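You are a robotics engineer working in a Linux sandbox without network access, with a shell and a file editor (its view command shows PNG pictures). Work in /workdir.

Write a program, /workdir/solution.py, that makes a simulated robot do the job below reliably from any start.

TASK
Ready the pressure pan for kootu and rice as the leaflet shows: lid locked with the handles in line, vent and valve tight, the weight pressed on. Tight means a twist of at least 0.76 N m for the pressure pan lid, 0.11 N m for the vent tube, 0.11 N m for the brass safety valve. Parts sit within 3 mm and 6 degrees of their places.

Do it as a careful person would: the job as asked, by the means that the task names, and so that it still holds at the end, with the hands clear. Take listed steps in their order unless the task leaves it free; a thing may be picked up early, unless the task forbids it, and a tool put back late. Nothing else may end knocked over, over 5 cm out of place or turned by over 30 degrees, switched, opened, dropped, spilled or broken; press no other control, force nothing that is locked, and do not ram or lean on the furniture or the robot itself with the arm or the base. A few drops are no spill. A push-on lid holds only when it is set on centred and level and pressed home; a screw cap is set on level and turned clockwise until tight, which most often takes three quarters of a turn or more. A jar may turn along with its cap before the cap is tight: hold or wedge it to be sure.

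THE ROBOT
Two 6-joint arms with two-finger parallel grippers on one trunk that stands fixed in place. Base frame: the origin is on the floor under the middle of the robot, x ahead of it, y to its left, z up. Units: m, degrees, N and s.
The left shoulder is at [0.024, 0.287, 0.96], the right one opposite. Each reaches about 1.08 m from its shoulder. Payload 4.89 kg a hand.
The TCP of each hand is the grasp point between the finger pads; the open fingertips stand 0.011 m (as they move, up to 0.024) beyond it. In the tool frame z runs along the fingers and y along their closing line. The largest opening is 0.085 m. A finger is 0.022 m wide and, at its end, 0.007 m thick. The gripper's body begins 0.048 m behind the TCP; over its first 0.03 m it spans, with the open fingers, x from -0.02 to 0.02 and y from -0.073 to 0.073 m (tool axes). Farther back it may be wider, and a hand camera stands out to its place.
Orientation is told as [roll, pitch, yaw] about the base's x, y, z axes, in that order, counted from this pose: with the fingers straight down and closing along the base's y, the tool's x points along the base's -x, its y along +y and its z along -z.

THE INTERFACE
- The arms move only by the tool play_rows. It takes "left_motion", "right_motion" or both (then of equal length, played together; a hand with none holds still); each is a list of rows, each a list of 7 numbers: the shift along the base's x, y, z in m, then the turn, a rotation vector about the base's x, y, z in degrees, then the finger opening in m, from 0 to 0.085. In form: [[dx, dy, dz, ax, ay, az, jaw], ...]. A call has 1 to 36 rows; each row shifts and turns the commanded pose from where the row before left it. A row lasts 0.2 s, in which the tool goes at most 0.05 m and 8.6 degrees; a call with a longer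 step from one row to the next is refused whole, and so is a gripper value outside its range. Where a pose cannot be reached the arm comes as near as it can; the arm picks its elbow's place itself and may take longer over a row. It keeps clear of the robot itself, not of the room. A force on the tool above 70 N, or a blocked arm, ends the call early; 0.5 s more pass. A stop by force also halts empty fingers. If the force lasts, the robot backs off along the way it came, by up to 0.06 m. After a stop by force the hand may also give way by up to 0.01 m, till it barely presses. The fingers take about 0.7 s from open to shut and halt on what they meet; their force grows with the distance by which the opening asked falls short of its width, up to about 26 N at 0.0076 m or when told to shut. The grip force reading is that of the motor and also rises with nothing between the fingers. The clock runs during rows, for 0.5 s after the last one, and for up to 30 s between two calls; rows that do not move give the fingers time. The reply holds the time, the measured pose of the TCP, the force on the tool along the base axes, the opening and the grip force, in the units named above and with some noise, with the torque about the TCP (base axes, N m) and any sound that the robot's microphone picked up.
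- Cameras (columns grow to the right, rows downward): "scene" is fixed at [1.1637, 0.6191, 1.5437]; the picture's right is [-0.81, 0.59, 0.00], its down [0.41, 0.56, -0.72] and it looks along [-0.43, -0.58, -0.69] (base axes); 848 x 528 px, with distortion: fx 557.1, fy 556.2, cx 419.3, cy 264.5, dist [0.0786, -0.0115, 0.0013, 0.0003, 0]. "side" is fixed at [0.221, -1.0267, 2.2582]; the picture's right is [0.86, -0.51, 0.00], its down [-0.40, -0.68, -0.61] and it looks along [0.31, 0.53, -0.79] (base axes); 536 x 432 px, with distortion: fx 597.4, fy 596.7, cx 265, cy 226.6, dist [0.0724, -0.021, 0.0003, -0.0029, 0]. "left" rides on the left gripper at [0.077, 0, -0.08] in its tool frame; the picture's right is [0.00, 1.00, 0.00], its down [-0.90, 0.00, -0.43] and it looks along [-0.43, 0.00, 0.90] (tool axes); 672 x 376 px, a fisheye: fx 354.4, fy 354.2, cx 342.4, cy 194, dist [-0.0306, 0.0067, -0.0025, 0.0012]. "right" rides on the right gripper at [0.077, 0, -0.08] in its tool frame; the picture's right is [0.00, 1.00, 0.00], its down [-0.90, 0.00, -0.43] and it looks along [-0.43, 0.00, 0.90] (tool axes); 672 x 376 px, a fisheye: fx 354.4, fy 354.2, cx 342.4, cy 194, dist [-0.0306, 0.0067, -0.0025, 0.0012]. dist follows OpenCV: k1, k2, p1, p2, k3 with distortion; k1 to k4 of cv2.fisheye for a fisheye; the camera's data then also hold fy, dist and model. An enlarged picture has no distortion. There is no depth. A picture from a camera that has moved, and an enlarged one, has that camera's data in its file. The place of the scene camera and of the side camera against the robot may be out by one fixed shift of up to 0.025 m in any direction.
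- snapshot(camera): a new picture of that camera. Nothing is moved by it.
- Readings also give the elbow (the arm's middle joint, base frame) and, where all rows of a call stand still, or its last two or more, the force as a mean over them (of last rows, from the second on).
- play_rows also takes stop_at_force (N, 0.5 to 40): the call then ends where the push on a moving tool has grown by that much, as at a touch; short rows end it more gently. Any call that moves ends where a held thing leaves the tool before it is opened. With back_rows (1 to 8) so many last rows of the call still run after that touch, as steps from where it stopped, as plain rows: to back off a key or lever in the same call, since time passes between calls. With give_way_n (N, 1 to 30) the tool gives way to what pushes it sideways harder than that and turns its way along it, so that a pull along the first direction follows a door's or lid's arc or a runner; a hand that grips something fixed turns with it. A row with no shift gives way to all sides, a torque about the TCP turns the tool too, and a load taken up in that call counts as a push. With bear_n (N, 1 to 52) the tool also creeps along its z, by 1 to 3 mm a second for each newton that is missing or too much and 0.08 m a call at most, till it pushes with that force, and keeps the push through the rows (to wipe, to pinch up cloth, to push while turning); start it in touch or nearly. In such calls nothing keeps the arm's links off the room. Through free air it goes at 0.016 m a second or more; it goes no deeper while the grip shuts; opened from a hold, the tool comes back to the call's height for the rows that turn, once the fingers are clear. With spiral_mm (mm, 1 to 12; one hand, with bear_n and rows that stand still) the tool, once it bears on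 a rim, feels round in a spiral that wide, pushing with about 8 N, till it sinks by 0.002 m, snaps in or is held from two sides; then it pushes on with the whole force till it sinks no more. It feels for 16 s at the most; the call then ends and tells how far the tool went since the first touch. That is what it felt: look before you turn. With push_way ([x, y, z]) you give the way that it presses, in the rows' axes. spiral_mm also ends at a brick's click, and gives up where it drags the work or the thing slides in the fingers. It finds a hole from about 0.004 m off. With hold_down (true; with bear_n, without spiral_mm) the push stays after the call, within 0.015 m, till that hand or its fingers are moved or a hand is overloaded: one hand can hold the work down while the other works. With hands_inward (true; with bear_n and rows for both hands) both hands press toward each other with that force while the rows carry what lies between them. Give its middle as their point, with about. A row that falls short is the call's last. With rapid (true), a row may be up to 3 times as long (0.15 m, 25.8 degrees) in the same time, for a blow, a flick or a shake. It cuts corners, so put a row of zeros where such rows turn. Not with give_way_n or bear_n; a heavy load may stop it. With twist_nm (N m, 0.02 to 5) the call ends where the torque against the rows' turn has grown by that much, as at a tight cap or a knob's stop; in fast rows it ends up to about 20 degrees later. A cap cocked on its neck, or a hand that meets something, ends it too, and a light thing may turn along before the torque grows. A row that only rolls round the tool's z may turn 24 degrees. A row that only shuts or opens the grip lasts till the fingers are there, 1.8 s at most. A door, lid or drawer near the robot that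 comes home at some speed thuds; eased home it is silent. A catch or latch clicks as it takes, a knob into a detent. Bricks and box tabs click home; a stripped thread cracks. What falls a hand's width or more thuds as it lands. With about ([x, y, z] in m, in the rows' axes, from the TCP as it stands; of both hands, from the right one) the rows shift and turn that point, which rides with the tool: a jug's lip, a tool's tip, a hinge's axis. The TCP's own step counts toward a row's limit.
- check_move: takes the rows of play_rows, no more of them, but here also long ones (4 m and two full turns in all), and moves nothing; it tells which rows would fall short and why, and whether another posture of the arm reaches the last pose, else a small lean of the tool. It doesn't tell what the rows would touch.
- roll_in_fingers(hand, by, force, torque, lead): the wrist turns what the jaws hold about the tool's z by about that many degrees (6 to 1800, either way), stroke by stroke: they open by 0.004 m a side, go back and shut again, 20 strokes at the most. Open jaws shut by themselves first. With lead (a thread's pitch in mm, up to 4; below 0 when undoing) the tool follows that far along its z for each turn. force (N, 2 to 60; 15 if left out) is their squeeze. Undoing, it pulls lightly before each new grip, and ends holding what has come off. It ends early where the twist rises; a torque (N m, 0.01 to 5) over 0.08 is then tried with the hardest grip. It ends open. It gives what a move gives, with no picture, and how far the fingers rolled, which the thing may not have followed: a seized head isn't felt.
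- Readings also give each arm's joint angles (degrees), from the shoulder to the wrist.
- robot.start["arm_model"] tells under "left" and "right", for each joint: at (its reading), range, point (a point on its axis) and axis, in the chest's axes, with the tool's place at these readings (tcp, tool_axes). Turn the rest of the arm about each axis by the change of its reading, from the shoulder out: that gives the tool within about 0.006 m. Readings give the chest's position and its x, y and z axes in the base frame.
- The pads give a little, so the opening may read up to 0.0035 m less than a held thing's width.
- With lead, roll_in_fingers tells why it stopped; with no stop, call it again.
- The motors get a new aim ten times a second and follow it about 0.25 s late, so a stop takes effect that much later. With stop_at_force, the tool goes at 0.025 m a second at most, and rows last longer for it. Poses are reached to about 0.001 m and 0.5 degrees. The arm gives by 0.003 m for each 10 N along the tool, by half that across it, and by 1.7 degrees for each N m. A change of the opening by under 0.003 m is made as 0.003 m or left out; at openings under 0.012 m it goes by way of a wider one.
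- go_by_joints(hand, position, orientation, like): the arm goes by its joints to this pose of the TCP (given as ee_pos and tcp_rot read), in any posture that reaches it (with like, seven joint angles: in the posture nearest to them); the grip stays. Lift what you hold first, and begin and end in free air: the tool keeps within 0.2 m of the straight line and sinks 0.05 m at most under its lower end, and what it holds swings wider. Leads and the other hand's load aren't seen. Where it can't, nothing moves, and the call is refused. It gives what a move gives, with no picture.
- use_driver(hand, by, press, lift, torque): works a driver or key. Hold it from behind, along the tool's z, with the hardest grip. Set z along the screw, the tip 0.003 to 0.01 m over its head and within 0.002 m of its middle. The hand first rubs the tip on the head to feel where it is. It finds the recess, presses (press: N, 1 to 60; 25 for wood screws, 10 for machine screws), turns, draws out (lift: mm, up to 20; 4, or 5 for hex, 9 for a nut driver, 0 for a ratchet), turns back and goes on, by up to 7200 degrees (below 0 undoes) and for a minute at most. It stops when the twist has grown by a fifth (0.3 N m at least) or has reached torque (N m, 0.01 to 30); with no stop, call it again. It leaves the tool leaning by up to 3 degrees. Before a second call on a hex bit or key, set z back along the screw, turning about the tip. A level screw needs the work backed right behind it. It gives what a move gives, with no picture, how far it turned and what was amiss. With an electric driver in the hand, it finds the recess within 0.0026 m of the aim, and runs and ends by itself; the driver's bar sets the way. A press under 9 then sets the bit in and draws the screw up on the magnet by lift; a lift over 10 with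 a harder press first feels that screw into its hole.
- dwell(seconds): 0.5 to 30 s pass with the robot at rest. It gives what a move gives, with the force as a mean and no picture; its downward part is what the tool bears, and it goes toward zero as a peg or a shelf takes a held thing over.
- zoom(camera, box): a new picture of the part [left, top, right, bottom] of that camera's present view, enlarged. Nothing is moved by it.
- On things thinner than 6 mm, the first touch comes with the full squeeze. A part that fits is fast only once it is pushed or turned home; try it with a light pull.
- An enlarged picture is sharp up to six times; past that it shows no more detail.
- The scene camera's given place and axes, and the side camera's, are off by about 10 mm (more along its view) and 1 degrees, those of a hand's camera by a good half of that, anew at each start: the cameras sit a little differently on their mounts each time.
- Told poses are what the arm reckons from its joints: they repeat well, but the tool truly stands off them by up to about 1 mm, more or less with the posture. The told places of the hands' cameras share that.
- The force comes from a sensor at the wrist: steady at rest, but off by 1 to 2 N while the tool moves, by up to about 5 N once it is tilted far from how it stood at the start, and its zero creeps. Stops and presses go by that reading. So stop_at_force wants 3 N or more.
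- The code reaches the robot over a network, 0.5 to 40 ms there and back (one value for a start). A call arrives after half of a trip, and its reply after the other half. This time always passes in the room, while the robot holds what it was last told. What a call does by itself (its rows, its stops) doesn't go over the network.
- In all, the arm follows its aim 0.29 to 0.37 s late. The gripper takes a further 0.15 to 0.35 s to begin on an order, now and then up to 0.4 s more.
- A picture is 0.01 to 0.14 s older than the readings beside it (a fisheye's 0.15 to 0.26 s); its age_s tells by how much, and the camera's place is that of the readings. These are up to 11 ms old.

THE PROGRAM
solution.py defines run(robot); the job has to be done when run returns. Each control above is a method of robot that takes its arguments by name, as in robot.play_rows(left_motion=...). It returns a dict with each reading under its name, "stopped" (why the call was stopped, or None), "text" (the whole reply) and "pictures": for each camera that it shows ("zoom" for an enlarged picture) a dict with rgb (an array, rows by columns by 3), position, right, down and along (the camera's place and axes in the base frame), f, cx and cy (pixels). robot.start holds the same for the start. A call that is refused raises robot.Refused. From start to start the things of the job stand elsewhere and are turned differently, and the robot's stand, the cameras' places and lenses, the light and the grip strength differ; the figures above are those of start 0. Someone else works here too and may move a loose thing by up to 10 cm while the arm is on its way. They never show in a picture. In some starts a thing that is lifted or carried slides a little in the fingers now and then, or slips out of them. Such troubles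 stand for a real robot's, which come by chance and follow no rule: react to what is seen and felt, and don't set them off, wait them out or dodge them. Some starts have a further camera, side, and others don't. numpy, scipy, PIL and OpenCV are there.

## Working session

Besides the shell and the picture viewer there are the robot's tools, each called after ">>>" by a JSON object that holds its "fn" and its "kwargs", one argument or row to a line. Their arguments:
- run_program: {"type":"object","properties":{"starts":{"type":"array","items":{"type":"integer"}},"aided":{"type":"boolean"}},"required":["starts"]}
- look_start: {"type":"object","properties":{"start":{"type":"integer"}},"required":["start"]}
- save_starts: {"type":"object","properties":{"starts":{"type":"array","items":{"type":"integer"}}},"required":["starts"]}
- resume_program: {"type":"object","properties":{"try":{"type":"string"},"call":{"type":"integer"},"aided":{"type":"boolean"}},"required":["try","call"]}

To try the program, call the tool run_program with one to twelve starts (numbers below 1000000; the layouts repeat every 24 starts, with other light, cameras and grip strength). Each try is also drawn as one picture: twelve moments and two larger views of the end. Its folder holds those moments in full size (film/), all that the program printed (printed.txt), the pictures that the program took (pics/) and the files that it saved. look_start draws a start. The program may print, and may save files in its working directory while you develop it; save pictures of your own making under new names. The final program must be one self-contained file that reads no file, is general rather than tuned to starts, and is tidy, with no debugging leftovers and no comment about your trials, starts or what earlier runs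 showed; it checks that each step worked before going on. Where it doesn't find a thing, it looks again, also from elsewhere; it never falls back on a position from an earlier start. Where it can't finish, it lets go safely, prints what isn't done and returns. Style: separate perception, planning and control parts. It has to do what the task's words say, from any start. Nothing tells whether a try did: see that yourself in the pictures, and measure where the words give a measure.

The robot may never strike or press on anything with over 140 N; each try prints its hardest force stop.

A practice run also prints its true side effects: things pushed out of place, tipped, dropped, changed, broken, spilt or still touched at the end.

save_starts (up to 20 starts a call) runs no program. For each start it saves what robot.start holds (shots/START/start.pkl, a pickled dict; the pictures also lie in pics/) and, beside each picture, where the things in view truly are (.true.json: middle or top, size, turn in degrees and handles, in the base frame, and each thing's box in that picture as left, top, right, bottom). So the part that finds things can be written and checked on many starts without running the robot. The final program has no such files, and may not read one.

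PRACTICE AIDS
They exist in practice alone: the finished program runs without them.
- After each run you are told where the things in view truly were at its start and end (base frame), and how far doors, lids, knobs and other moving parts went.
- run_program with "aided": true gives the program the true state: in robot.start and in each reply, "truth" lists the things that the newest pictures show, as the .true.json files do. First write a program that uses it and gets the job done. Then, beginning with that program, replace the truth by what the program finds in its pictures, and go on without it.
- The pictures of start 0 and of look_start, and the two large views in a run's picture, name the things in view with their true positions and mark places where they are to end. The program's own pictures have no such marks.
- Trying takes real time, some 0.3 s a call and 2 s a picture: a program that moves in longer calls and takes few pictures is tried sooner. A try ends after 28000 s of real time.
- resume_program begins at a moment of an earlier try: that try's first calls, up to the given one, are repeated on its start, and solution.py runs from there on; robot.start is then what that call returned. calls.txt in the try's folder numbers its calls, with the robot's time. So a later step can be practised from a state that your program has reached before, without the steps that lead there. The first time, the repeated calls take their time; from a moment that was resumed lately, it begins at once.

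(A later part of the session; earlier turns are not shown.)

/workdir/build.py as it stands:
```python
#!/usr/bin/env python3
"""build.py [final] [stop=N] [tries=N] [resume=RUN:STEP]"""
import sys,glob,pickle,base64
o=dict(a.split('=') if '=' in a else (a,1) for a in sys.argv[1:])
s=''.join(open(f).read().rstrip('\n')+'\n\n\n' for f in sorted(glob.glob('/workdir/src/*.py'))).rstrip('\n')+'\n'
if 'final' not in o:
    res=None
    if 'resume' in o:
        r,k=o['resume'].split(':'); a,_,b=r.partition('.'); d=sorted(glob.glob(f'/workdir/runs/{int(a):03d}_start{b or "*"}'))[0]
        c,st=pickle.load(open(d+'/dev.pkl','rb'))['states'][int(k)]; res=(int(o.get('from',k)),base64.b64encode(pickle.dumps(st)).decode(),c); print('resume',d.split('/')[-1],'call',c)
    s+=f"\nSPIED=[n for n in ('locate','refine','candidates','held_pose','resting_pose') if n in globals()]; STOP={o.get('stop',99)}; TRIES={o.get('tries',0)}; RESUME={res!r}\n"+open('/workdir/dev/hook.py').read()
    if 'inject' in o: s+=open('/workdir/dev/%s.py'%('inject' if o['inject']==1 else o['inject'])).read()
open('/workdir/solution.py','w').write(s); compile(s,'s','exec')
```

```bash
cd /workdir && cat src/6_task.py
```

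```text
# ======================================================================================
# The job
# ======================================================================================

LOOSE_THINGS = {"right": (TRIVET, RICE, CABBAGE, COVER),
                "left": (LID, RED_WASHER, VENT, BLACK_WASHER, VALVE, WEIGHT)}
LOOKOUTS = {"right": [(x, y, 1.08) for x, y in ((0.68, -0.24), (0.80, -0.42), (0.78, -0.05), (0.66, -0.46),
                                                (0.82, -0.24), (0.62, 0.0), (0.56, -0.3), (0.68, 0.12))],
            "left": [(x, y, 1.02) for x, y in ((0.66, 0.32), (0.66, 0.50), (0.66, 0.14), (0.80, 0.42),
                                               (0.80, 0.24), (0.55, 0.32), (0.70, -0.04))]}
PARKED = {"right": hand_pose((0.48, -0.40, 1.08)), "left": hand_pose((0.48, 0.42, 1.08))}
# distance (as a share of the usual one), yaw, slant, ahead, aside
CALIBRATION_VIEWS = ((1, 0, 0, 17, 0), (1, 85, 0, 12, 0), (1.5, 30, 0, 17, 20), (1, 0, 28, 17, 0),
                     (1.5, -30, 0, 32, -10), (1, -85, 0, 12, 0))
LID_TWIST = 1.3                   # N m, against the 0.76 asked for
LID_START = 30.0                  # the angle between the handles at which the lid is set on
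LID_RESTART = 46.0                # turned back out of the lugs, it runs free a while before they take again
NUT_TWISTS = (0.18, 0.18, 0.15, 0.13)       # N m, against the 0.11 asked for; a weak grip slips first
THREAD_LEAD = 1.25                # mm
STACK = {TRIVET: 0.005, RICE: 0.012, CABBAGE: 0.051, COVER: 0.090}      # feet above the pan's foot
BORNE_BY = {RICE: TRIVET, CABBAGE: RICE, COVER: CABBAGE}
TOLERANCE, ANGLE_TOLERANCE = 0.003, 6.0
WORK_YAW = 55.0                   # the left hand's yaw over the lid


class Job:
    def __init__(self, robot):
        self.robot = robot
        self.left, self.right = Hand(robot, "left"), Hand(robot, "right")
        self.known = {}           # where each thing was last seen
        self.taken = {}           # where each thing was last picked up
        self.misses = Counter()   # how often the fingers have failed to grip each thing
        self.regrips = Counter()  # how often each thing has slid so far that it was gripped anew
        self.placed = set()       # what has been let go of at its seat
        self.stack = {}           # the poses of the things in the pan, in the pan's frame
        self.home = None          # where the pan stood before it was drawn near

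    def steps(self):
        return [("the right hand's camera checked", self.right, lambda: self.get_ready(self.right, TRIVET)),
                ("the pan drawn within reach", self.right, self.draw_pan),
                ("the trivet in the pan", self.right, lambda: self.put_in_pan(TRIVET)),
                ("the rice pan on the trivet", self.right, lambda: self.put_in_pan(RICE)),
                ("the cabbage pan on the rice pan", self.right, lambda: self.put_in_pan(CABBAGE)),
                ("the cover on the cabbage pan", self.right, lambda: self.put_in_pan(COVER)),
                ("the left hand's camera checked", self.left, lambda: self.get_ready(self.left, RED_WASHER)),
                ("the pan held by its handle", self.right, self.steady_pan),
                ("the lid set on", self.left, self.put_lid),
                ("the lid locked", self.left, self.lock_lid),
                ("the red washer on its stud", self.left, lambda: self.put_washer(RED_WASHER, VENT_STUD)),
                ("the vent tube tight", self.left, lambda: self.screw_on(VENT, VENT_STUD)),
                ("the black washer on its stud", self.left, lambda: self.put_washer(BLACK_WASHER, VALVE_STUD)),
                ("the safety valve tight", self.left, lambda: self.screw_on(VALVE, VALVE_STUD)),
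                ("the weight pressed on", self.left, self.put_weight),
                ("the pan back in its place", self.right, self.return_pan)]

    # ---- moving and looking ----------------------------------------------------------

    def obstacles(self, but=None):
        return np.vstack([np.zeros((0, 4))] + [columns(shape, pose) for shape, pose in self.known.items()
                                                if shape is not but])

    def move(self, hand, goal, jaw=None, but=None):
        """Take a hand to a pose, over whatever lies between."""
        hand.jaw = hand.jaw if jaw is None else jaw
        hand.go(*route(hand.side, hand.pose, hand.wound, goal, hand.hull(), self.obstacles(but)))

    def move_near(self, hand, goal):
        """Take a hand to a pose for looking, or as near to it as is clear and within reach."""
        hand.jaw = hand.jaw if hand.holds else 0.085
        for _ in range(2):
            goal = within_reach(hand.side, clear_above(goal, hand.hull(), self.obstacles()), 0.012)
        self.move(hand, goal)

    def view_of(self, hand, shape, pose, yaw=0.0, margin=0.012):
        """An enlarged view of a thing from nearly straight above."""
        middle = pose @ shape.pivot
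        distance, ahead = (0.165, 5) if shape.small else (0.10 + 1.7 * shape.radius, 21)
        self.move_near(hand, viewing_pose(middle, distance, yaw, ahead=ahead))
        return hand.look(middle, shape.radius + margin)

    def may_lie_at(self, hand, shape, pose):
        """Whether a place on the table is worth a look: near the hand's reach and not taken by the pan."""
        under_pan = self.taken and apart(pose, self.known[PAN]) < PAN.radius
        return shape is PAN or (spare_reach(hand.side, pose.p) > -0.07 and not under_pan)

    def survey(self, hand, lookout, wanted):
        """Note where the loose things of a hand's side lie; gives the candidates for one of them."""
        self.move_near(hand, hand_pose(lookout))
        view, found = hand.look(), []
        for shape in dict.fromkeys((*LOOSE_THINGS[hand.side], PAN, wanted)):
            if shape is wanted or not (shape in self.known or shape is hand.holds):
                fits = [fit for fit in candidates(view, shape, shape.rest_z)
                        if self.may_lie_at(hand, shape, fit.pose)]
                if fits and fits[0].merit > (0.35 if shape in self.known else 0.27):
                    self.known[shape] = fits[0].pose.at_height(shape.rest_z)
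                if shape is wanted:
                    found = [fit for fit in fits[:2] if fit.merit > 0.12]
        return found

    def guesses(self, hand, shape):
        """Where a thing may lie: its last place, then what the lookouts show, clear sightings first."""
        lookouts, faint = list(LOOKOUTS[hand.side]), []
        if shape in self.known:
            x, y, _ = self.known[shape].p
            lookouts.insert(0, (x - 0.06, y, 1.02))
            if self.may_lie_at(hand, shape, self.known[shape]):
                yield self.known[shape]
        for lookout in lookouts:
            fits = self.survey(hand, lookout, shape)
            faint += [fit for fit in fits if fit.merit < 0.27]
            yield from (fit.pose for fit in fits if fit.merit >= 0.27)
        yield from (fit.pose for fit in sorted(faint, key=lambda fit: -fit.merit)[:8])

    def find(self, hand, shape):
        """A close view of a thing and its pose in it; the thing is searched for where need be."""
        for guess in self.guesses(hand, shape):
            guess, yaw = levelled(shape, guess).at_height(shape.rest_z), 0.0
            if shape in GRIPS:
                guess = self.handiest(hand, shape, guess)
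                yaw = np.clip(upright(guess @ GRIPS[shape].tool).yaw, -YAW_LIMIT, YAW_LIMIT)
            view = self.view_of(hand, shape, guess, yaw, 0.02)
            if hand.calibrated:
                fit = resting_pose(view, shape, guess)
            else:
                fit = locate(view, shape, guess, 0.018, 6, ASKEW, span(0.028, 0.007))
            if fit.sure:
                self.known[shape] = fit.pose
                return view, fit.pose
        raise Trouble(f"the {shape.name} was not found")

    def get_ready(self, hand, shape):
        """Learn how a hand's camera sits on its mount, from views of one thing."""
        other = self.left if hand is self.right else self.right
        self.move(other, PARKED[other.side])
        hand.correction, sightings, misfit = Pose([0, 0, 0]), [], 0.0
        _, pose = self.find(hand, shape)
        for share, *angles in CALIBRATION_VIEWS:
            middle = pose.at_height(shape.rest_z) @ shape.pivot
            self.move_near(hand, viewing_pose(middle, share * (0.15 + shape.radius), *angles))
            view = hand.look(middle, shape.radius + 0.025)
            fit = locate(view, shape, pose, 0.028, 0, ASKEW, span(0.007, 0.007))
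            if fit.sure:
                sightings.append((view, fit))
                hand.correction, pose, misfit = calibrate(sightings, shape)
        if len(sightings) < len(CALIBRATION_VIEWS) - 1:
            raise Trouble(f"the {shape.name} was not seen well enough")
        if misfit > 0.0006:
            raise Trouble(f"the views of the {shape.name} do not agree")
        hand.calibrated, self.known[shape] = True, pose

    # ---- picking and carrying --------------------------------------------------------

    def handiest(self, hand, shape, pose):
        """The pose by which to grip a thing; after a failed grip, the hand comes from another side."""
        yaw = (0, 90, 45, -45, -90)[self.misses[shape] % 5]
        return best_turn(hand.side, shape, pose, self.obstacles(shape), yaw)

    def pick(self, hand, shape):
        grip = GRIPS[shape]
        above, pose = self.find(hand, shape)
        pose, leans = self.handiest(hand, shape, pose), pose.tilt > 1.5
        tool = pose @ grip.tool
        hover = max(grip.hover, 0.008 - headroom(tool @ hand_hull(grip.opening), self.obstacles(shape), 0))
        self.move(hand, tool.raised(hover), grip.opening, but=shape)
        near = self.look_at_grip(hand, shape, pose)
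        freedom = LOOSE if leans else UPRIGHT
        pose = refine([above, near], shape, pose, freedom, 0.0012 / near.pixel_size(pose.p)).pose
        if not locate(near, shape, pose, 0.0015, 0, freedom).good:
            raise Trouble(f"the {shape.name} is no longer where it was seen")
        self.taken[shape] = pose if leans else levelled(shape, pose)
        self.misses[shape] += 1
        self.grasp(hand, shape, self.taken[shape])
        self.misses[shape] -= 1
        hand.rise(0.025)

    def grasp(self, hand, shape, pose):
        """Come down on a thing from right above it, and grip it."""
        grip = GRIPS[shape]
        tool = pose @ grip.tool
        if hand.lower_to(tool):
            if hand.pose.p[2] > tool.p[2] + 0.003:
                raise Trouble(f"the fingers met something on the way to the {shape.name}")
            hand.rise(0.002)
        hand.shut(shape, pose, grip.width)
        hand.load.p[1] = grip.tool.inverse().p[1]       # the closing fingers centre it
        del self.known[shape]
        self.placed.discard(shape)

    @staticmethod
    def look_at_grip(hand, shape, pose):
        if shape.small:
            return hand.look(pose @ shape.pivot, 0.012 + max(shape.radius, 0.45 * shape.height))
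        return hand.look()

    def see_load(self, hand, view):
        """Measure how the held thing sits in the fingers, and leave it out of later fits in that view."""
        shape, expected = hand.holds, hand.pose @ hand.load
        fit = held_pose(view, shape, expected, hand.pose @ GRIPS[shape].pinch, GRIPS[shape].sag)
        if not fit.good:
            raise Trouble(f"the {shape.name} is not seen well in the fingers")
        hand.load = hand.pose.inverse() @ fit.pose
        slid = max(norm(fit.pose.p - expected.p) / (0.004 if shape.small else 0.009),
                   (hand.width - hand.held_width) / 0.0011)
        if slid > 1 + self.regrips[shape] / 2:
            self.regrips[shape] += 1
            raise Trouble(f"the {shape.name} has slid in the fingers")
        view.block(shape, fit.pose)

    def set_down(self, hand, seat, slack=0.003, force=4.0):
        """Lower the held thing onto its seat, and make sure that it got there."""
        tool = seat @ hand.load.inverse()
        hand.go(tool.at_height(hand.pose.p[2]))
        if not hand.lower_to(tool.raised(0.009), force + 1):
            hand.lower_to(tool.raised(-0.006), force, 0.0015)
        if hand.pose.p[2] > tool.p[2] + slack:
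            raise Trouble(f"the {hand.holds.name} caught on its way down")

    def leave(self, hand, seat):
        shape = hand.holds
        hand.open(GRIPS[shape].release)
        self.known[shape] = seat
        self.placed.add(shape)

    def put_back(self, hand):
        """Set the held thing down where it was picked up."""
        shape, place = hand.holds, self.taken[hand.holds]
        self.move(hand, place.raised(0.025) @ hand.load.inverse())
        self.set_down(hand, place, 0.02)
        hand.open(GRIPS[shape].opening)
        self.known[shape] = place
        hand.rise(GRIPS[shape].hover)

    # ---- the pan ---------------------------------------------------------------------

    def find_pan(self, hand):
        view, pose = self.find(hand, PAN)
        self.known[PAN] = on_table(PAN, refine([view], PAN, pose, UPRIGHT).pose, view.camera.p)
        return view, self.known[PAN]

    def see_pan(self, view):
        """The pan's pose as a view shows it; it must still stand where it was found."""
        fit = locate(view, PAN, self.known[PAN], 0.006, 2, UPRIGHT)
        if not fit.good or apart(fit.pose, self.known[PAN]) > 0.004:
            raise Trouble("the pan is no longer where it was seen")
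        return levelled(PAN, fit.pose)

    def hold_pan(self):
        hand = self.right
        _, pan = self.find_pan(hand)
        self.move(hand, (pan @ PAN_HANDLE_TOOL).raised(0.06), 0.06)
        view = hand.look()
        if view.brightness(pan @ HANDLE_END) > 0.6 * view.brightness(pan @ BESIDE_HANDLE_END):
            raise Trouble("the pan is no longer where it was seen")
        if hand.lower_to(pan @ PAN_HANDLE_TOOL, 6):
            raise Trouble("the fingers met something on the way to the pan's handle")
        hand.shut(PAN, pan, PAN_HANDLE_WIDTH)

    def slide_pan(self, goal):
        """Slide the held pan over the table, and let go of it."""
        hand = self.right
        hand.go(hand.pose.shifted((goal.p - (hand.pose @ hand.load).p) * [1, 1, 0]), stride=0.012)
        self.known[PAN] = (hand.pose @ hand.load).at_height(TABLE_Z)
        hand.open(0.06)
        hand.go(hand.pose.raised(0.09))

    def overlook_pan(self):
        """A view of the table before the pan; it also tells at which of the six lugs the handle is."""
        hand = self.right
        _, pan = self.find_pan(hand)
        self.move_near(hand, viewing_pose(pan.p - [0.17, 0, 0], 0.42, ahead=22))
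        view = hand.look()
        turned = turned_by_marks(view, PAN, pan)
        if abs(wrap(turned.yaw - pan.yaw)) > 10:
            self.known[PAN] = turned
            self.find_pan(hand)
        return view
< truncated lines 277-331 >
...e], shape, pose)
                    around = levelled(PAN, refine([aslant, above], PAN, around, UPRIGHT).pose)
                self.stack[shape] = around.inverse() @ levelled(shape, pose)
                self.known[shape] = pan @ around.inverse() @ pose
                return True
        return False

    def miss_in_pan(self, shape):
        """How far a thing sits from its seat, as a share of what is allowed."""
        pose = self.stack[shape]
        proud = 0.0 if shape is RICE else max(0.0, pose.p[2] - STACK[shape])
        return max(norm(pose.p[:2]) / TOLERANCE * (1.0 if shape in (TRIVET, RICE) else 0.8),
                   np.hypot(apart(pose, self.support_of(shape)), 1.3 * proud) / TOLERANCE,
                   1.2 * self.known[shape].tilt / ANGLE_TOLERANCE,
                   abs(wrap(pose.yaw, 180)) / ANGLE_TOLERANCE * (shape is TRIVET))

    def put_in_pan(self, shape):
        there = False
        if shape in self.taken:
            elsewhere = shape in self.known and apart(self.known[shape], self.known[PAN]) > 0.14
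            self.draw_pan()
            there = not elsewhere and self.is_in_pan(shape)
        if not there:
            self.pick(self.right, shape)
            self.lower_into_pan(shape)
            there = self.is_in_pan(shape)
        for allowed in (0.7, 0.75, 0.85, 1.0):
            if not there:
                raise Trouble(f"the {shape.name} is not seen in the pan")
            if self.miss_in_pan(shape) < allowed:
                return
            if shape is RICE:
                self.nudge_rice()
            elif self.known[shape].tilt > 3:
                self.take_out_of_pan(shape)
                self.put_in_pan(BORNE_BY[shape])
                raise Trouble(f"the {shape.name} did not lie level")
            else:
                self.shift_in_pan(shape)
            there = self.is_in_pan(shape)
        raise Trouble(f"the {shape.name} does not sit in its place")

    def lower_into_pan(self, shape):
        """An inner pan goes in far side first: the hand is too wide to follow it straight down."""
        hand = self.right
        self.move(hand, self.seat_in_pan(shape).at_height(TABLE_Z + PAN.height + 0.018)
                  @ hand.load.inverse())
        view = hand.look()
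        self.see_load(hand, view)
        self.see_pan(view)
        seat = self.seat_in_pan(shape)
        if shape is RICE:
            tool = dipped(seat, 13.0, 0.023) @ hand.load.inverse()
            hand.go(tool.raised(PAN.height))
            if hand.lower_to(tool.raised(0.009), 5):
                raise Trouble("the rice pan caught on its way down")
            hand.lower_to(tool, 3, 0.0015)
        elif shape is CABBAGE:
            sag = Pose(UP, FINGERS_DOWN @ hand.load.R).tilt
            self.set_down(hand, dipped(seat, max(2.0, sag), 0.008), 0.007, 5.5)
        else:
            self.set_down(hand, seat, 0.007)
        self.leave(hand, seat)
        self.back_out_of_pan()

    def back_out_of_pan(self):
        hand = self.right
        out = hand.pose.at_height(TABLE_Z + 0.15)
        hand.go(hand.pose @ Pose(-UP * 0.02), out, stride=0.015)
        hand.go(within_reach(hand.side, hand_pose(out.p + UP * 0.01, upright(out).yaw)))

    def lift_in_pan(self, shape):
        """Grip a thing where it lies in the pan and lift it over its seat; gives the tool's pose there."""
        hand, grip, seat, lying = self.right, GRIPS[shape], self.seat_in_pan(shape), self.known[shape]
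        pose = as_gripped(grip, lying if shape.period else lying @ level_pose([0, 0, 0], seat.yaw - lying.yaw))
        pose = pose.shifted(room_in_pan(self.known[PAN], pose @ grip.tool))
        if shape is CABBAGE:
            pose, seat = leaning_in(pose), leaning_in(seat)
        self.move(hand, (pose @ grip.tool).at_height(TABLE_Z + 0.16), grip.release)
        self.grasp(hand, shape, pose)
        tool = seat @ hand.load.inverse()
        clear = max(hand.pose.p[2], tool.p[2]) + 0.0035 + shape.radius * np.radians(lying.tilt)
        hand.go(hand.pose.at_height(clear), tool.at_height(clear))
        return tool

    def shift_in_pan(self, shape):
        self.right.lower_to(self.lift_in_pan(shape), 3, 0.0015)
        self.leave(self.right, self.seat_in_pan(shape))
        self.back_out_of_pan()

    def take_out_of_pan(self, shape):
        self.lift_in_pan(shape)
        self.right.rise(PAN.height - STACK[shape])
        self.put_back(self.right)

    def nudge_rice(self):
        """Push the rice pan to its seat with the shut fingers, from inside its wall."""
        hand, rice = self.right, self.known[RICE]
        miss = (self.seat_in_pan(RICE).p - levelled(RICE, rice).p) * [1, 1, 0]
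        tool, way = nudging_pose(rice, unit(miss))
        self.move(hand, tool.at_height(TABLE_Z + 0.15), 0.0)
        if not hand.lower_to(tool):
            hand.feel(unit(miss) * way + miss, 9, 0.001)
            hand.go(tool, stride=0.005)
        self.back_out_of_pan()

    # ---- the lid ---------------------------------------------------------------------

    def put_lid(self):
        hand = self.left
        if LID not in self.placed:
            _, pan = self.find_pan(hand)
            self.pick(hand, LID)
            seat = pan @ level_pose(UP * LID_FOOT, LID_START)
            self.move(hand, seat.raised(0.022) @ hand.load.inverse())
            self.see_load(hand, hand.look())
            self.set_down(hand, seat)
            self.placed.add(LID)
            self.known[LID] = seat
            hand.swivel(seat.p, -10, bear_n=10)
            self.leave(hand, hand.pose @ hand.load)
            hand.rise(0.03)
        self.see_lid()

    def see_lid(self, yaw=0.0):
        hand, guess = self.left, self.known[LID]
        view = self.view_of(hand, LID, guess, yaw)
        pose = turned_by_edges(view, LID, locate(view, LID, guess, 0.006, 4, UPRIGHT).pose, 30)
        fit = locate(view, LID, pose, 0.003, 1.5, UPRIGHT)
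        if not fit.good or fit.pose.p[2] > TABLE_Z + LID_FOOT + 0.004:
            raise Trouble("the lid is not seen down on the pan")
        self.known[LID] = levelled(LID, fit.pose).at_height(TABLE_Z + LID_FOOT)
        return self.known[LID]

    def between_handles(self, lid):
        return wrap(lid.yaw - self.known[PAN].yaw)

    def lock_lid(self):
        """Turn the lid home; if it comes tight off the line, undo it and begin from farther back."""
        self.see_lid()
        start = None
        for allowed in (3.5, 4.5, ANGLE_TOLERANCE):
            twist = self.turn_lid(start)
            between = self.between_handles(self.see_lid(WORK_YAW))
            if abs(between) < allowed:
                return print(f"The lid is locked with {twist:.2f} N m, {between:.1f} degrees off the line.")
            start = LID_RESTART if start is None else np.clip(start - between, LID_START, 2 * LID_START)
        raise Trouble("the handles are not in line")

    def turn_lid(self, start):
        """Turn the lid by its handle, first back to an angle if one is given; gives the twist reached."""
        hand, grip, lid = self.left, LID_HANDLE_GRIP, self.known[LID]
        tool = lid @ grip.tool
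        self.move(hand, tool.raised(grip.hover), grip.opening)
        if hand.lower_to(tool):
            raise Trouble("the fingers met something on the way to the lid's handle")
        hand.rest(3)
        free_force, twists = hand.force, [0.0]
        hand.shut(LID, lid, grip.width)
        if start is not None:
            hand.swivel(lid.p, start - self.between_handles(lid))
        while np.mean(twists[-2:]) < LID_TWIST:
            between = self.between_handles(hand.pose @ hand.load)
            step = 0.6 if abs(between) < 4 or twists[-1] > 0.65 else 1.8
            if twists[-1] >= LID_TWIST:
                hand.rest(3)
            elif between < -21 or len(twists) > 120 or hand.swivel(lid.p, -step):
                raise Trouble("the lid does not come tight")
            twists.append(hand.twist_about(lid.p, free_force))
            self.known[LID] = hand.pose @ hand.load
        hand.open(grip.release)
        hand.rise(grip.hover)
        return np.mean(twists[-2:])

    # ---- the fittings on the lid -----------------------------------------------------

    def measure(self, shape, guess):
        """The pose of a fitting on the lid, from two views with the empty left hand."""
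        hand = self.left
        above = self.view_of(hand, shape, guess, WORK_YAW)
        first = locate(above, shape, guess, 0.005, 30, UPRIGHT).pose.at_height(guess.p[2])
        middle = first @ shape.pivot
        self.move_near(hand, viewing_pose(middle, 0.165, WORK_YAW, ahead=33))
        aslant = self.look_at_grip(hand, shape, first)
        fit = max((refine([above, aslant], shape, first.raised(z), UPRIGHT, 0.001 / aslant.pixel_size(middle))
                   for z in (0.0, 0.003, 0.006)), key=lambda fit: fit.edges)
        if not fit.good:
            self.placed.discard(shape)
            raise Trouble(f"the {shape.name} is not seen on the lid")
        self.known[shape] = level_pose(fit.pose.p, WORK_YAW)
        return self.known[shape]

    def slip_over(self, shape, top, depth):
        """Lower a small part over the top of a stud or tube, by that depth at most."""
        hand = self.left
        self.pick(hand, shape)
        for spiral in (2, 3, 4):
            self.move(hand, top.raised(0.018) @ hand.load.inverse())
            self.see_load(hand, self.look_at_grip(hand, shape, hand.pose @ hand.load))
            tool = top @ hand.load.inverse()
            hand.go(tool.raised(0.003), stride=0.01)
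            hand.settle(tool)
            hand.lower_to(tool.p[2] - depth, 3, max(0.001, depth / 15))
            enough = 0.0035
            if tool.p[2] - hand.pose.p[2] < enough:
                if "sank" in str(hand.rest(5, bear_n=5, spiral_mm=spiral)):
                    enough = 0.002
            if tool.p[2] - hand.pose.p[2] >= enough:
                return self.leave(hand, hand.pose @ hand.load)
            hand.rise(0.012)
        raise Trouble(f"the {shape.name} does not go on")

    def put_washer(self, washer, stud):
        hand = self.left
        if washer not in self.placed:
            seat = self.measure(stud, self.known[LID] @ Pose(SEATS[stud]))
            self.slip_over(washer, seat.raised(stud.height), 0.005)
            hand.rise(0.03)
        seat = self.known[stud]
        fit = locate(self.view_of(hand, washer, seat, WORK_YAW), washer, seat, 0.004, 0, LOOSE)
        if not fit.good or apart(fit.pose, seat) > 0.002:
            self.placed.discard(washer)
            raise Trouble(f"the {washer.name} does not lie around its stud")

    def screw_on(self, nut, stud):
        hand, grip, seat = self.left, GRIPS[nut], self.known[stud]
        if nut in self.placed:
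            self.move(hand, (self.known[nut] @ grip.tool).raised(grip.hover), grip.release, but=nut)
            if hand.lower_to(self.known[nut] @ grip.tool):
                raise Trouble(f"the fingers met something on the way to the {nut.name}")
            hand.call("roll_in_fingers", hand=hand.side, by=-240, force=30, lead=-THREAD_LEAD)
        else:
            self.slip_over(nut, seat.raised(stud.height), 0.008)
            hand.settle(seat)
        for twist in NUT_TWISTS:
            reply = hand.call("roll_in_fingers", hand=hand.side, by=1800, force=30, torque=twist,
                              lead=THREAD_LEAD)
            if reply["stopped"]:
                break
        hand.rise(nut.height + 0.01)
        gap = self.measure(nut, seat.raised(0.002)).p[2] - seat.p[2] - 0.002
        if "torque" not in str(reply["stopped"]) or gap > TOLERANCE:
            raise Trouble(f"the {nut.name} does not come tight")
        print(f"The {nut.name} is down on its washer and holds {twist} N m.")

    def put_weight(self):
        hand, vent = self.left, self.known[VENT]
        seat = vent.raised(WEIGHT_FOOT)
        if WEIGHT not in self.placed:
            hand.heard = ""
            self.slip_over(WEIGHT, vent.raised(VENT.height), 0.028)
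        tool = hand_pose(seat.p + UP * (WEIGHT.height + fingertip(0)), WORK_YAW)
        self.move(hand, tool.raised(0.02))
        hand.open(0.0)
        hand.touch_down(0.023)
        for push in (10, 20, 30, 40, 51):
            if "snap" not in hand.heard:
                hand.rest(7, bear_n=push)
        home = "snap" in hand.heard or hand.pose.p[2] < tool.p[2] + 0.0007
        hand.rise(0.03)
        if not home:
            raise Trouble("the weight does not snap on")

    # ---- when a step fails -----------------------------------------------------------

    def recover(self, hand):
        """Empty a hand and get it clear after a mishap, so that the step can be tried afresh."""
        if hand.holds in GRIPS and hand.holds not in self.placed:
            try:
                hand.rise(0.03)
                return self.put_back(hand)
            except Trouble as trouble:
                print(f"Trouble: {trouble}.")
                if hand.holds:
                    hand.lower_to(TABLE_Z)
        if hand.jaw == 0:
            hand.open(min(0.085, max(hand.width + 0.009, 0.0125)))
        with suppress(Trouble):
            hand.rise(0.04)

    def note_slip(self, shape, pose):
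        """A lost thing is looked for first right below where it left the fingers."""
        self.known[shape] = levelled(shape, pose).at_height(shape.rest_z)
        if shape is LID and apart(pose, self.known[PAN]) < 0.03:
            self.known[LID] = self.known[LID].at_height(TABLE_Z + LID_FOOT)
            self.placed.add(LID)

    def attempt(self, hand, step, tries=6):
        """Try a step till it works; a slip, which tells nothing about the step, counts for less."""
        while True:
            try:
                return step()
            except Trouble as trouble:
                print(f"Trouble: {trouble}.")
                if isinstance(trouble, Slip):
                    self.note_slip(trouble.shape, trouble.pose)
                self.recover(hand)
                tries -= 0.5 if isinstance(trouble, Slip) else 1
                if tries <= 0:
                    raise

    def stand_down(self):
        """Let go of everything safely and take the hands away."""
        actions = [lambda hand=hand: self.recover(hand) for hand in (self.left, self.right)
                   if hand.holds in GRIPS]
        for action in (*actions, self.return_pan):
            try:
                action()
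            except (Trouble, self.robot.Refused) as trouble:
                print(f"Trouble: {trouble}.")


def run(robot):
    job = Job(robot)
    steps = job.steps()
    for done, (_, hand, step) in enumerate(steps):
        try:
            job.attempt(hand, step)
        except (Trouble, robot.Refused) as trouble:
            job.stand_down()
            print(f"Stopped, since {trouble}. Not done: {'; '.join(s[0] for s in steps[done:])}.")
            return
    print("The pressure pan is ready.")
```

```bash
cd /workdir && sed -i 's/fit.pose.p\[2\] > TABLE_Z + LID_FOOT + 0.004/fit.pose.p[2] > TABLE_Z + LID_FOOT + 0.005/' src/6_task.py && sed -n 272,335p src/6_task.py && cat src/4_planning.py && ./build.py && cat lg.sh
```

```text
        turned = turned_by_marks(view, PAN, pan)
        if abs(wrap(turned.yaw - pan.yaw)) > 10:
            self.known[PAN] = turned
            self.find_pan(hand)
        return view

    def draw_pan(self):
        view = self.overlook_pan()
        hand, pan = self.right, self.known[PAN]
        if reach_lacking(pan) < 0.004:
            return
        places = grid(pan.p[0] + np.arange(-0.42, 0.1, 0.004), pan.p[1] + span(0.26, 0.004), [TRAY_Z])
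        goal = work_place(pan, places, *table_map(view, places))
        if apart(goal, pan) > 0.004:
            self.hold_pan()
            self.home = self.home or self.known[PAN]
            self.slide_pan(goal)
            _, pan = self.find_pan(hand)
        if reach_lacking(pan) > 0.008:
            raise Trouble("the pan does not stand within reach of both hands")

    def steady_pan(self):
        self.draw_pan()
        self.hold_pan()

    def return_pan(self):
        hand = self.right
        self.move(self.left, PARKED["left"], 0.085)
        if hand.holds is PAN:
            self.slide_pan(self.home or self.known[PAN])
        self.move(hand, PARKED["right"], 0.085)

    # ---- what goes into the pan ------------------------------------------------------

    def support_of(self, shape):
        """The pose, in the pan's frame, of what a thing in the pan rests on."""
        return self.stack[BORNE_BY[shape]] if shape in BORNE_BY else Pose([0, 0, 0])

    def seat_in_pan(self, shape):
        """A thing's pose at its seat, with its gripped side turned to the right hand.

        The seat lies halfway between the middle of what bears the thing and of what surrounds it.
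        """
        around = self.stack[TRIVET] if shape in (CABBAGE, COVER) else Pose([0, 0, 0])
        offset = (self.support_of(shape).p + around.p) * [0.5, 0.5, 0]
        return self.known[PAN] @ level_pose(offset + UP * STACK[shape], 180)

    def is_in_pan(self, shape):
        """Look for a thing in the pan, and note how it sits there."""
        hand = self.right
        aslant, pan = self.find_pan(hand)
        mouth = pan @ PAN.pivot
        for distance, yaw in ((0.25, -110), (0.28, -65)):
            self.move_near(hand, viewing_pose(mouth, distance, yaw, -18, 18))
            above = hand.look(mouth, PAN.radius + 0.008)
            fit = locate(above, shape, self.seat_in_pan(shape), 0.012, 8, UPRIGHT, (0.0, 0.004))
            if fit.sure and fit.edges > 0.6:        # the other round things in there match in part
                pose, around = fit.pose, self.see_pan(above)
                if shape in (CABBAGE, COVER):
                    pose = leaning_pose([aslant, above], shape, pose)
                    around = levelled(PAN, refine([aslant, above], PAN, around, UPRIGHT).pose)
                self.stack[shape] = around.inverse() @ levelled(shape, pose)
                self.known[shape] = pan @ around.inverse() @ pose
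                return True
# ======================================================================================
# Planning: reach, grips, routes and where the pan has to stand
# ======================================================================================

ARM_BASES = {"left": vec(0.06, 0.42), "right": vec(0.06, -0.42)}
CAMERA_PLACE = vec(0.077, 0, -0.08)
YAW_LIMIT = 122
LID_FOOT = 0.105                  # the height of the closed lid's foot above the pan's
WEIGHT_FOOT = 0.0205              # that of the weight's foot above the vent tube's


def spare_reach(side, p):
    """How much farther out an upright hand could go at that height."""
    stretch = np.sqrt(max(0.817 ** 2 - (p[2] - 0.718) ** 2, 0)) + 0.1
    return np.hypot(stretch, 0.134) - norm(p[:2] - ARM_BASES[side])


def within_reach(side, pose, spare=0.006):
    """The pose, drawn in toward the shoulder as far as an upright hand needs."""
    short = max(0.0, spare - spare_reach(side, pose.p))
    return pose.shifted(np.r_[unit(ARM_BASES[side] - pose.p[:2]) * short, 0])


def upright(tool):
    """A tool pose with its axes swapped so that z points up and the yaw is the hand's."""
    return Pose(tool.p, tool.R @ FINGERS_DOWN)


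def viewing_pose(target, distance, yaw=0.0, slant=0.0, ahead=17.0, aside=0.0):
    """The tool pose whose camera sees the target so many degrees off the fingers' direction."""
    pose = hand_pose([0, 0, 0], yaw, slant)
    sight = turn([aside, -ahead, 0]) @ UP
    return pose.shifted(target - pose @ (CAMERA_PLACE + distance * sight))


class Grip:
    """How a thing is held: the fingertips' place and the hand's yaw in the thing's frame.

    opening, release: the fingers' gap before and after; hover: the height of the last look;
    sag: how far the thing's own weight may tip it in the fingers;
    droop: how much lower it may come to hang if it slides.
    """

    def __init__(self, tips, width, opening, release, hover, yaw=0.0, sag=0.0, droop=0.006):
        self.tool = hand_pose(vec(*tips) + UP * fingertip(width), yaw)
        self.pinch = Pose(UP * (fingertip(width) - 0.006))      # in the tool's axes
        self.width, self.opening, self.release = width, opening, release
        self.hover, self.sag, self.droop = hover, sag, droop


def wall_grip(food_top):
    """An inner pan is held by its wall, as deep as its food allows: the deeper, the less it sags."""
    return Grip((0, -0.0645, food_top), 0.0032, 0.022, 0.0125, 0.061 - food_top, sag=6, droop=0.036)


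GRIPS = {TRIVET: Grip((-0.0645, 0, 0.086), 0.0221, 0.040, 0.031, 0.030, sag=1.5, droop=0.02),
         RICE: wall_grip(0.026),
         CABBAGE: wall_grip(0.029),
         COVER: Grip((0, 0, 0.0115), 0.0174, 0.036, 0.030, 0.030),
         LID: Grip((-0.0255, 0, 0.0390), 0.0582, 0.075, 0.072, 0.028, yaw=90, sag=1.5, droop=0.012),
         RED_WASHER: Grip((0, 0, -0.0058), 0.0221, 0.036, 0.032, 0.024),
         BLACK_WASHER: Grip((0, 0, -0.0058), 0.0259, 0.040, 0.036, 0.024),
         VENT: Grip((0, 0, 0.002), 0.0189, 0.034, 0.028, 0.048),
         VALVE: Grip((0, 0, 0.0025), 0.0250, 0.040, 0.034, 0.026),
         WEIGHT: Grip((0, 0, 0.028), 0.0221, 0.038, 0.036, 0.030)}
LID_HANDLE_GRIP = Grip((0.094, 0, 0.017), 0.0499, 0.062, 0.064, 0.035, yaw=180)
PAN_HANDLE_WIDTH = 0.0317
PAN_HANDLE_TOOL = hand_pose((0.207, 0, 0.087), 180, 70) @ Pose(-UP * fingertip(PAN_HANDLE_WIDTH))


def hand_hull(opening):
    """Points on the underside of the fingers, knuckles, body and camera, in the tool's axes."""
    tip, half = fingertip(opening), opening / 2

    def both(*ys):
        return np.r_[ys, np.negative(ys)]

    return np.vstack([grid(both(0.011), both(half, half + 0.014), [tip]),
                      grid(span(0.02, 0.02), both(0, half + 0.015, half + 0.03), [tip - 0.040]),
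                      grid(span(0.04, 0.02), span(0.06, 0.02), [tip - 0.066]),
                      grid([0.06, 0.08, 0.1], span(0.04, 0.02), [-0.060])])


def columns(shape, pose):
    """A thing as upright cylinders: rows of x, y, radius and top."""
    return np.array([[*(pose @ vec(x, 0, 0))[:2], radius, pose.p[2] + top]
                     for x, radius, top in shape.columns])


def underside(shape):
    return np.vstack([circlet(radius * share, 0, max(6, int(300 * radius * share))) + [x, 0, 0]
                      for x, radius, _ in shape.columns for share in (0.5, 1.0)])


def headroom(points, obstacles, margin):
    """How far the points could sink before one comes within the margin of an obstacle."""
    near = norm(points[:, None, :2] - obstacles[:, :2]) < obstacles[:, 2] + margin
    return np.where(near, points[:, 2:] - obstacles[:, 3], 1.0).min(initial=1.0)


def clear_above(pose, hull, obstacles):
    return pose.raised(max(0.0, 0.012 - headroom(pose @ hull, obstacles, 0.015)))


def best_turn(side, shape, pose, obstacles, liked_yaw):
    """Among the poses in which a thing looks alike, the one whose grip suits the hand best."""
    grip, step = GRIPS[shape], shape.period or 15
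    hull = hand_hull(grip.opening)

    def cost(option):
        tool = option @ grip.tool
        yaw = upright(tool).yaw
        tight = sum(headroom(tool @ hull, obstacles, m) < 0.003 for m in (0.002, 0.006, 0.012, 0.02))
        short = max(0.0, 0.02 - spare_reach(side, tool.p + UP * grip.hover))
        return 1e4 * (abs(yaw) > YAW_LIMIT) + 150 * tight + 2e4 * short + abs(yaw - liked_yaw)

    first = pose if shape.period else pose @ level_pose([0, 0, 0], -pose.yaw)
    return min((first @ level_pose([0, 0, 0], a) for a in range(0, 360, step)), key=cost)


def posture(tool, near_yaw=0.0):
    """A tool pose as place, lean and yaw, in which motions are straight."""
    pose = upright(tool)
    return np.r_[pose.p, swing(pose.R[:, 2]), near_yaw + wrap(pose.yaw - near_yaw)]


def pose_of(state):
    return Pose(state[:3], turn(state[3:6]) @ turn_z(state[6]) @ FINGERS_DOWN)


def route(side, start, yaw, goal, hull, obstacles):
    """Waypoints that lead up, across at a height that clears the obstacles, and down."""
    z = max(start.p[2], goal.p[2])
    ends = posture(start.at_height(z), yaw), posture(goal.at_height(z))
    z = max(clear_above(pose_of(state), hull, obstacles).p[2] for state in np.linspace(*ends, 30))
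    return [within_reach(side, end.at_height(z)) for end in (start, goal)
            if z > end.p[2] + 0.002] + [goal]


def path_rows(start, yaw, waypoints, stride, sweep):
    """The steps (shift, turn) along the waypoints, eased in and out on each stretch."""
    rows, here, last = [], posture(start, yaw), start
    for waypoint in waypoints:
        change = posture(waypoint) - here
        length = max(norm(change[:3]) / stride, (norm(change[3:6]) + abs(change[6])) / sweep)
        shares = np.r_[0.5, np.ones(int(length)), 0.5] if length > 0.5 else np.ones(1)
        for share in np.cumsum(shares) / shares.sum():
            pose = pose_of(here + share * change)
            rows.append(np.r_[pose.p - last.p, turn_vector(pose.R @ last.R.T)])
            last = pose
        here = here + change
    return rows


def levelled(shape, pose):
    """The level pose nearest to a fitted one."""
    return level_pose(pose @ shape.pivot - shape.pivot, pose.yaw)


def on_table(shape, pose, eye):
    """The level pose on the table that lies on the same line of sight as a fitted one."""
    sight, level = pose @ shape.pivot - eye, levelled(shape, pose)
    return level.shifted(sight * (TABLE_Z - level.p[2]) / sight[2])


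def dipped(seat, angle, height):
    """An inner pan with only its far side down on its seat, and its axis over the seat at that height."""
    pose = seat.turned(turn(-angle * seat.R[:, 0]), seat.p + UP * height)
    return pose.raised(seat.p[2] - (pose @ vec(0, 0.062, 0))[2])


def as_gripped(grip, pose):
    """The pose that a leaning thing takes between fingers that close along a level line."""
    closing = pose.R @ grip.tool.R[:, 1]
    righting = np.degrees(np.cross(closing, unit(closing * [1, 1, 0])))
    return pose.turned(turn(righting), (pose @ grip.tool @ grip.pinch).p)


def leaning_in(pose):
    """An inner pan's pose as turned about its gripped rim, so that the hand leans off the pan's wall."""
    return pose.turned(turn(-2.5 * pose.R[:, 0]), pose @ vec(0, -0.0645, 0.036))


def room_in_pan(pan, tool):
    """The shift that keeps the fingers off the pan's wall."""
    outward = (tool.p - pan.p) * [1, 1, 0]
    return -unit(outward) * max(0.0, norm(outward) - 0.063)


def nudging_pose(rice, direction):
    """The shut hand inside the rice pan, leaning off the pan's wall, and its free way to the rice pan's."""
    bearing = np.degrees(np.arctan2(direction[1], direction[0]))
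    yaw = wrap(bearing, 180)
    slant = 14 if abs(yaw - bearing) < 1 else -14
    way, half_finger, wall = 0.006, 0.0108, 0.0638
    tips = rice @ vec(0, 0, 0.036) + direction * (wall - half_finger - way)
    return hand_pose(tips, yaw, slant) @ Pose(-UP * fingertip(0)), way


def reach_lacking(pan):
    """By how much the hands fall short of working upright, with some reach to spare, on a pan there."""
    return max(0.010 - spare_reach("left", pan @ vec(VALVE_SEAT[0], 0, 0.21)),
               0.012 - spare_reach("right", pan @ vec(0, 0, 0.18)), 0.0)


def work_place(pan, places, seen, wood, tray):
    """The nearest pose of the pan, on the table and off the trays, that both hands reach upright."""
    lane = np.abs(places[:, 1] - pan.p[1]) < 0.11
    edge = np.percentile(places[wood & lane, 0], 0.5)
    best, least = pan, np.inf
    for shift in grid(np.arange(0, -0.33, -0.005), span(0.13, 0.005), [0]):
        pose = pan.shifted(shift)
        near = norm(places[:, :2] - pose.p[:2]) < 0.099
        if pose.p[0] < edge + 0.07 or (tray & near).sum() > 2:
            continue
        cost = 20 * reach_lacking(pose) + norm(shift * [1, 1.5, 0])
        if cost < least:
            best, least = pose, cost
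    return best


#!/bin/bash
# lg.sh RUN [fromstep] [tostep]  : compact log
a=${1%%.*}; b=${1#*.}; [ "$a" = "$1" ] && b="*"; d=$(ls -d runs/$(printf %03d $a)_start$b | head -1)
awk -v a=${2:-0} -v b=${3:-${2:-99}} '/==== STEP/{s=$5} s>=a && s<=b' $d/log.txt | { [ -z "$ALL" ] && grep -v -e candidates -e 'go<move' || cat; } | sed -E 's/ +/ /g; s/\[ /[/g; s/ \]/]/g; s/\. / /g; s/\.\]/]/g; s/stop_at_force/sf/; s/'"'"'//g' | { [ -z "$TQ" ] && sed -E 's/ T \[[^]]*\]//' || cat; }
```

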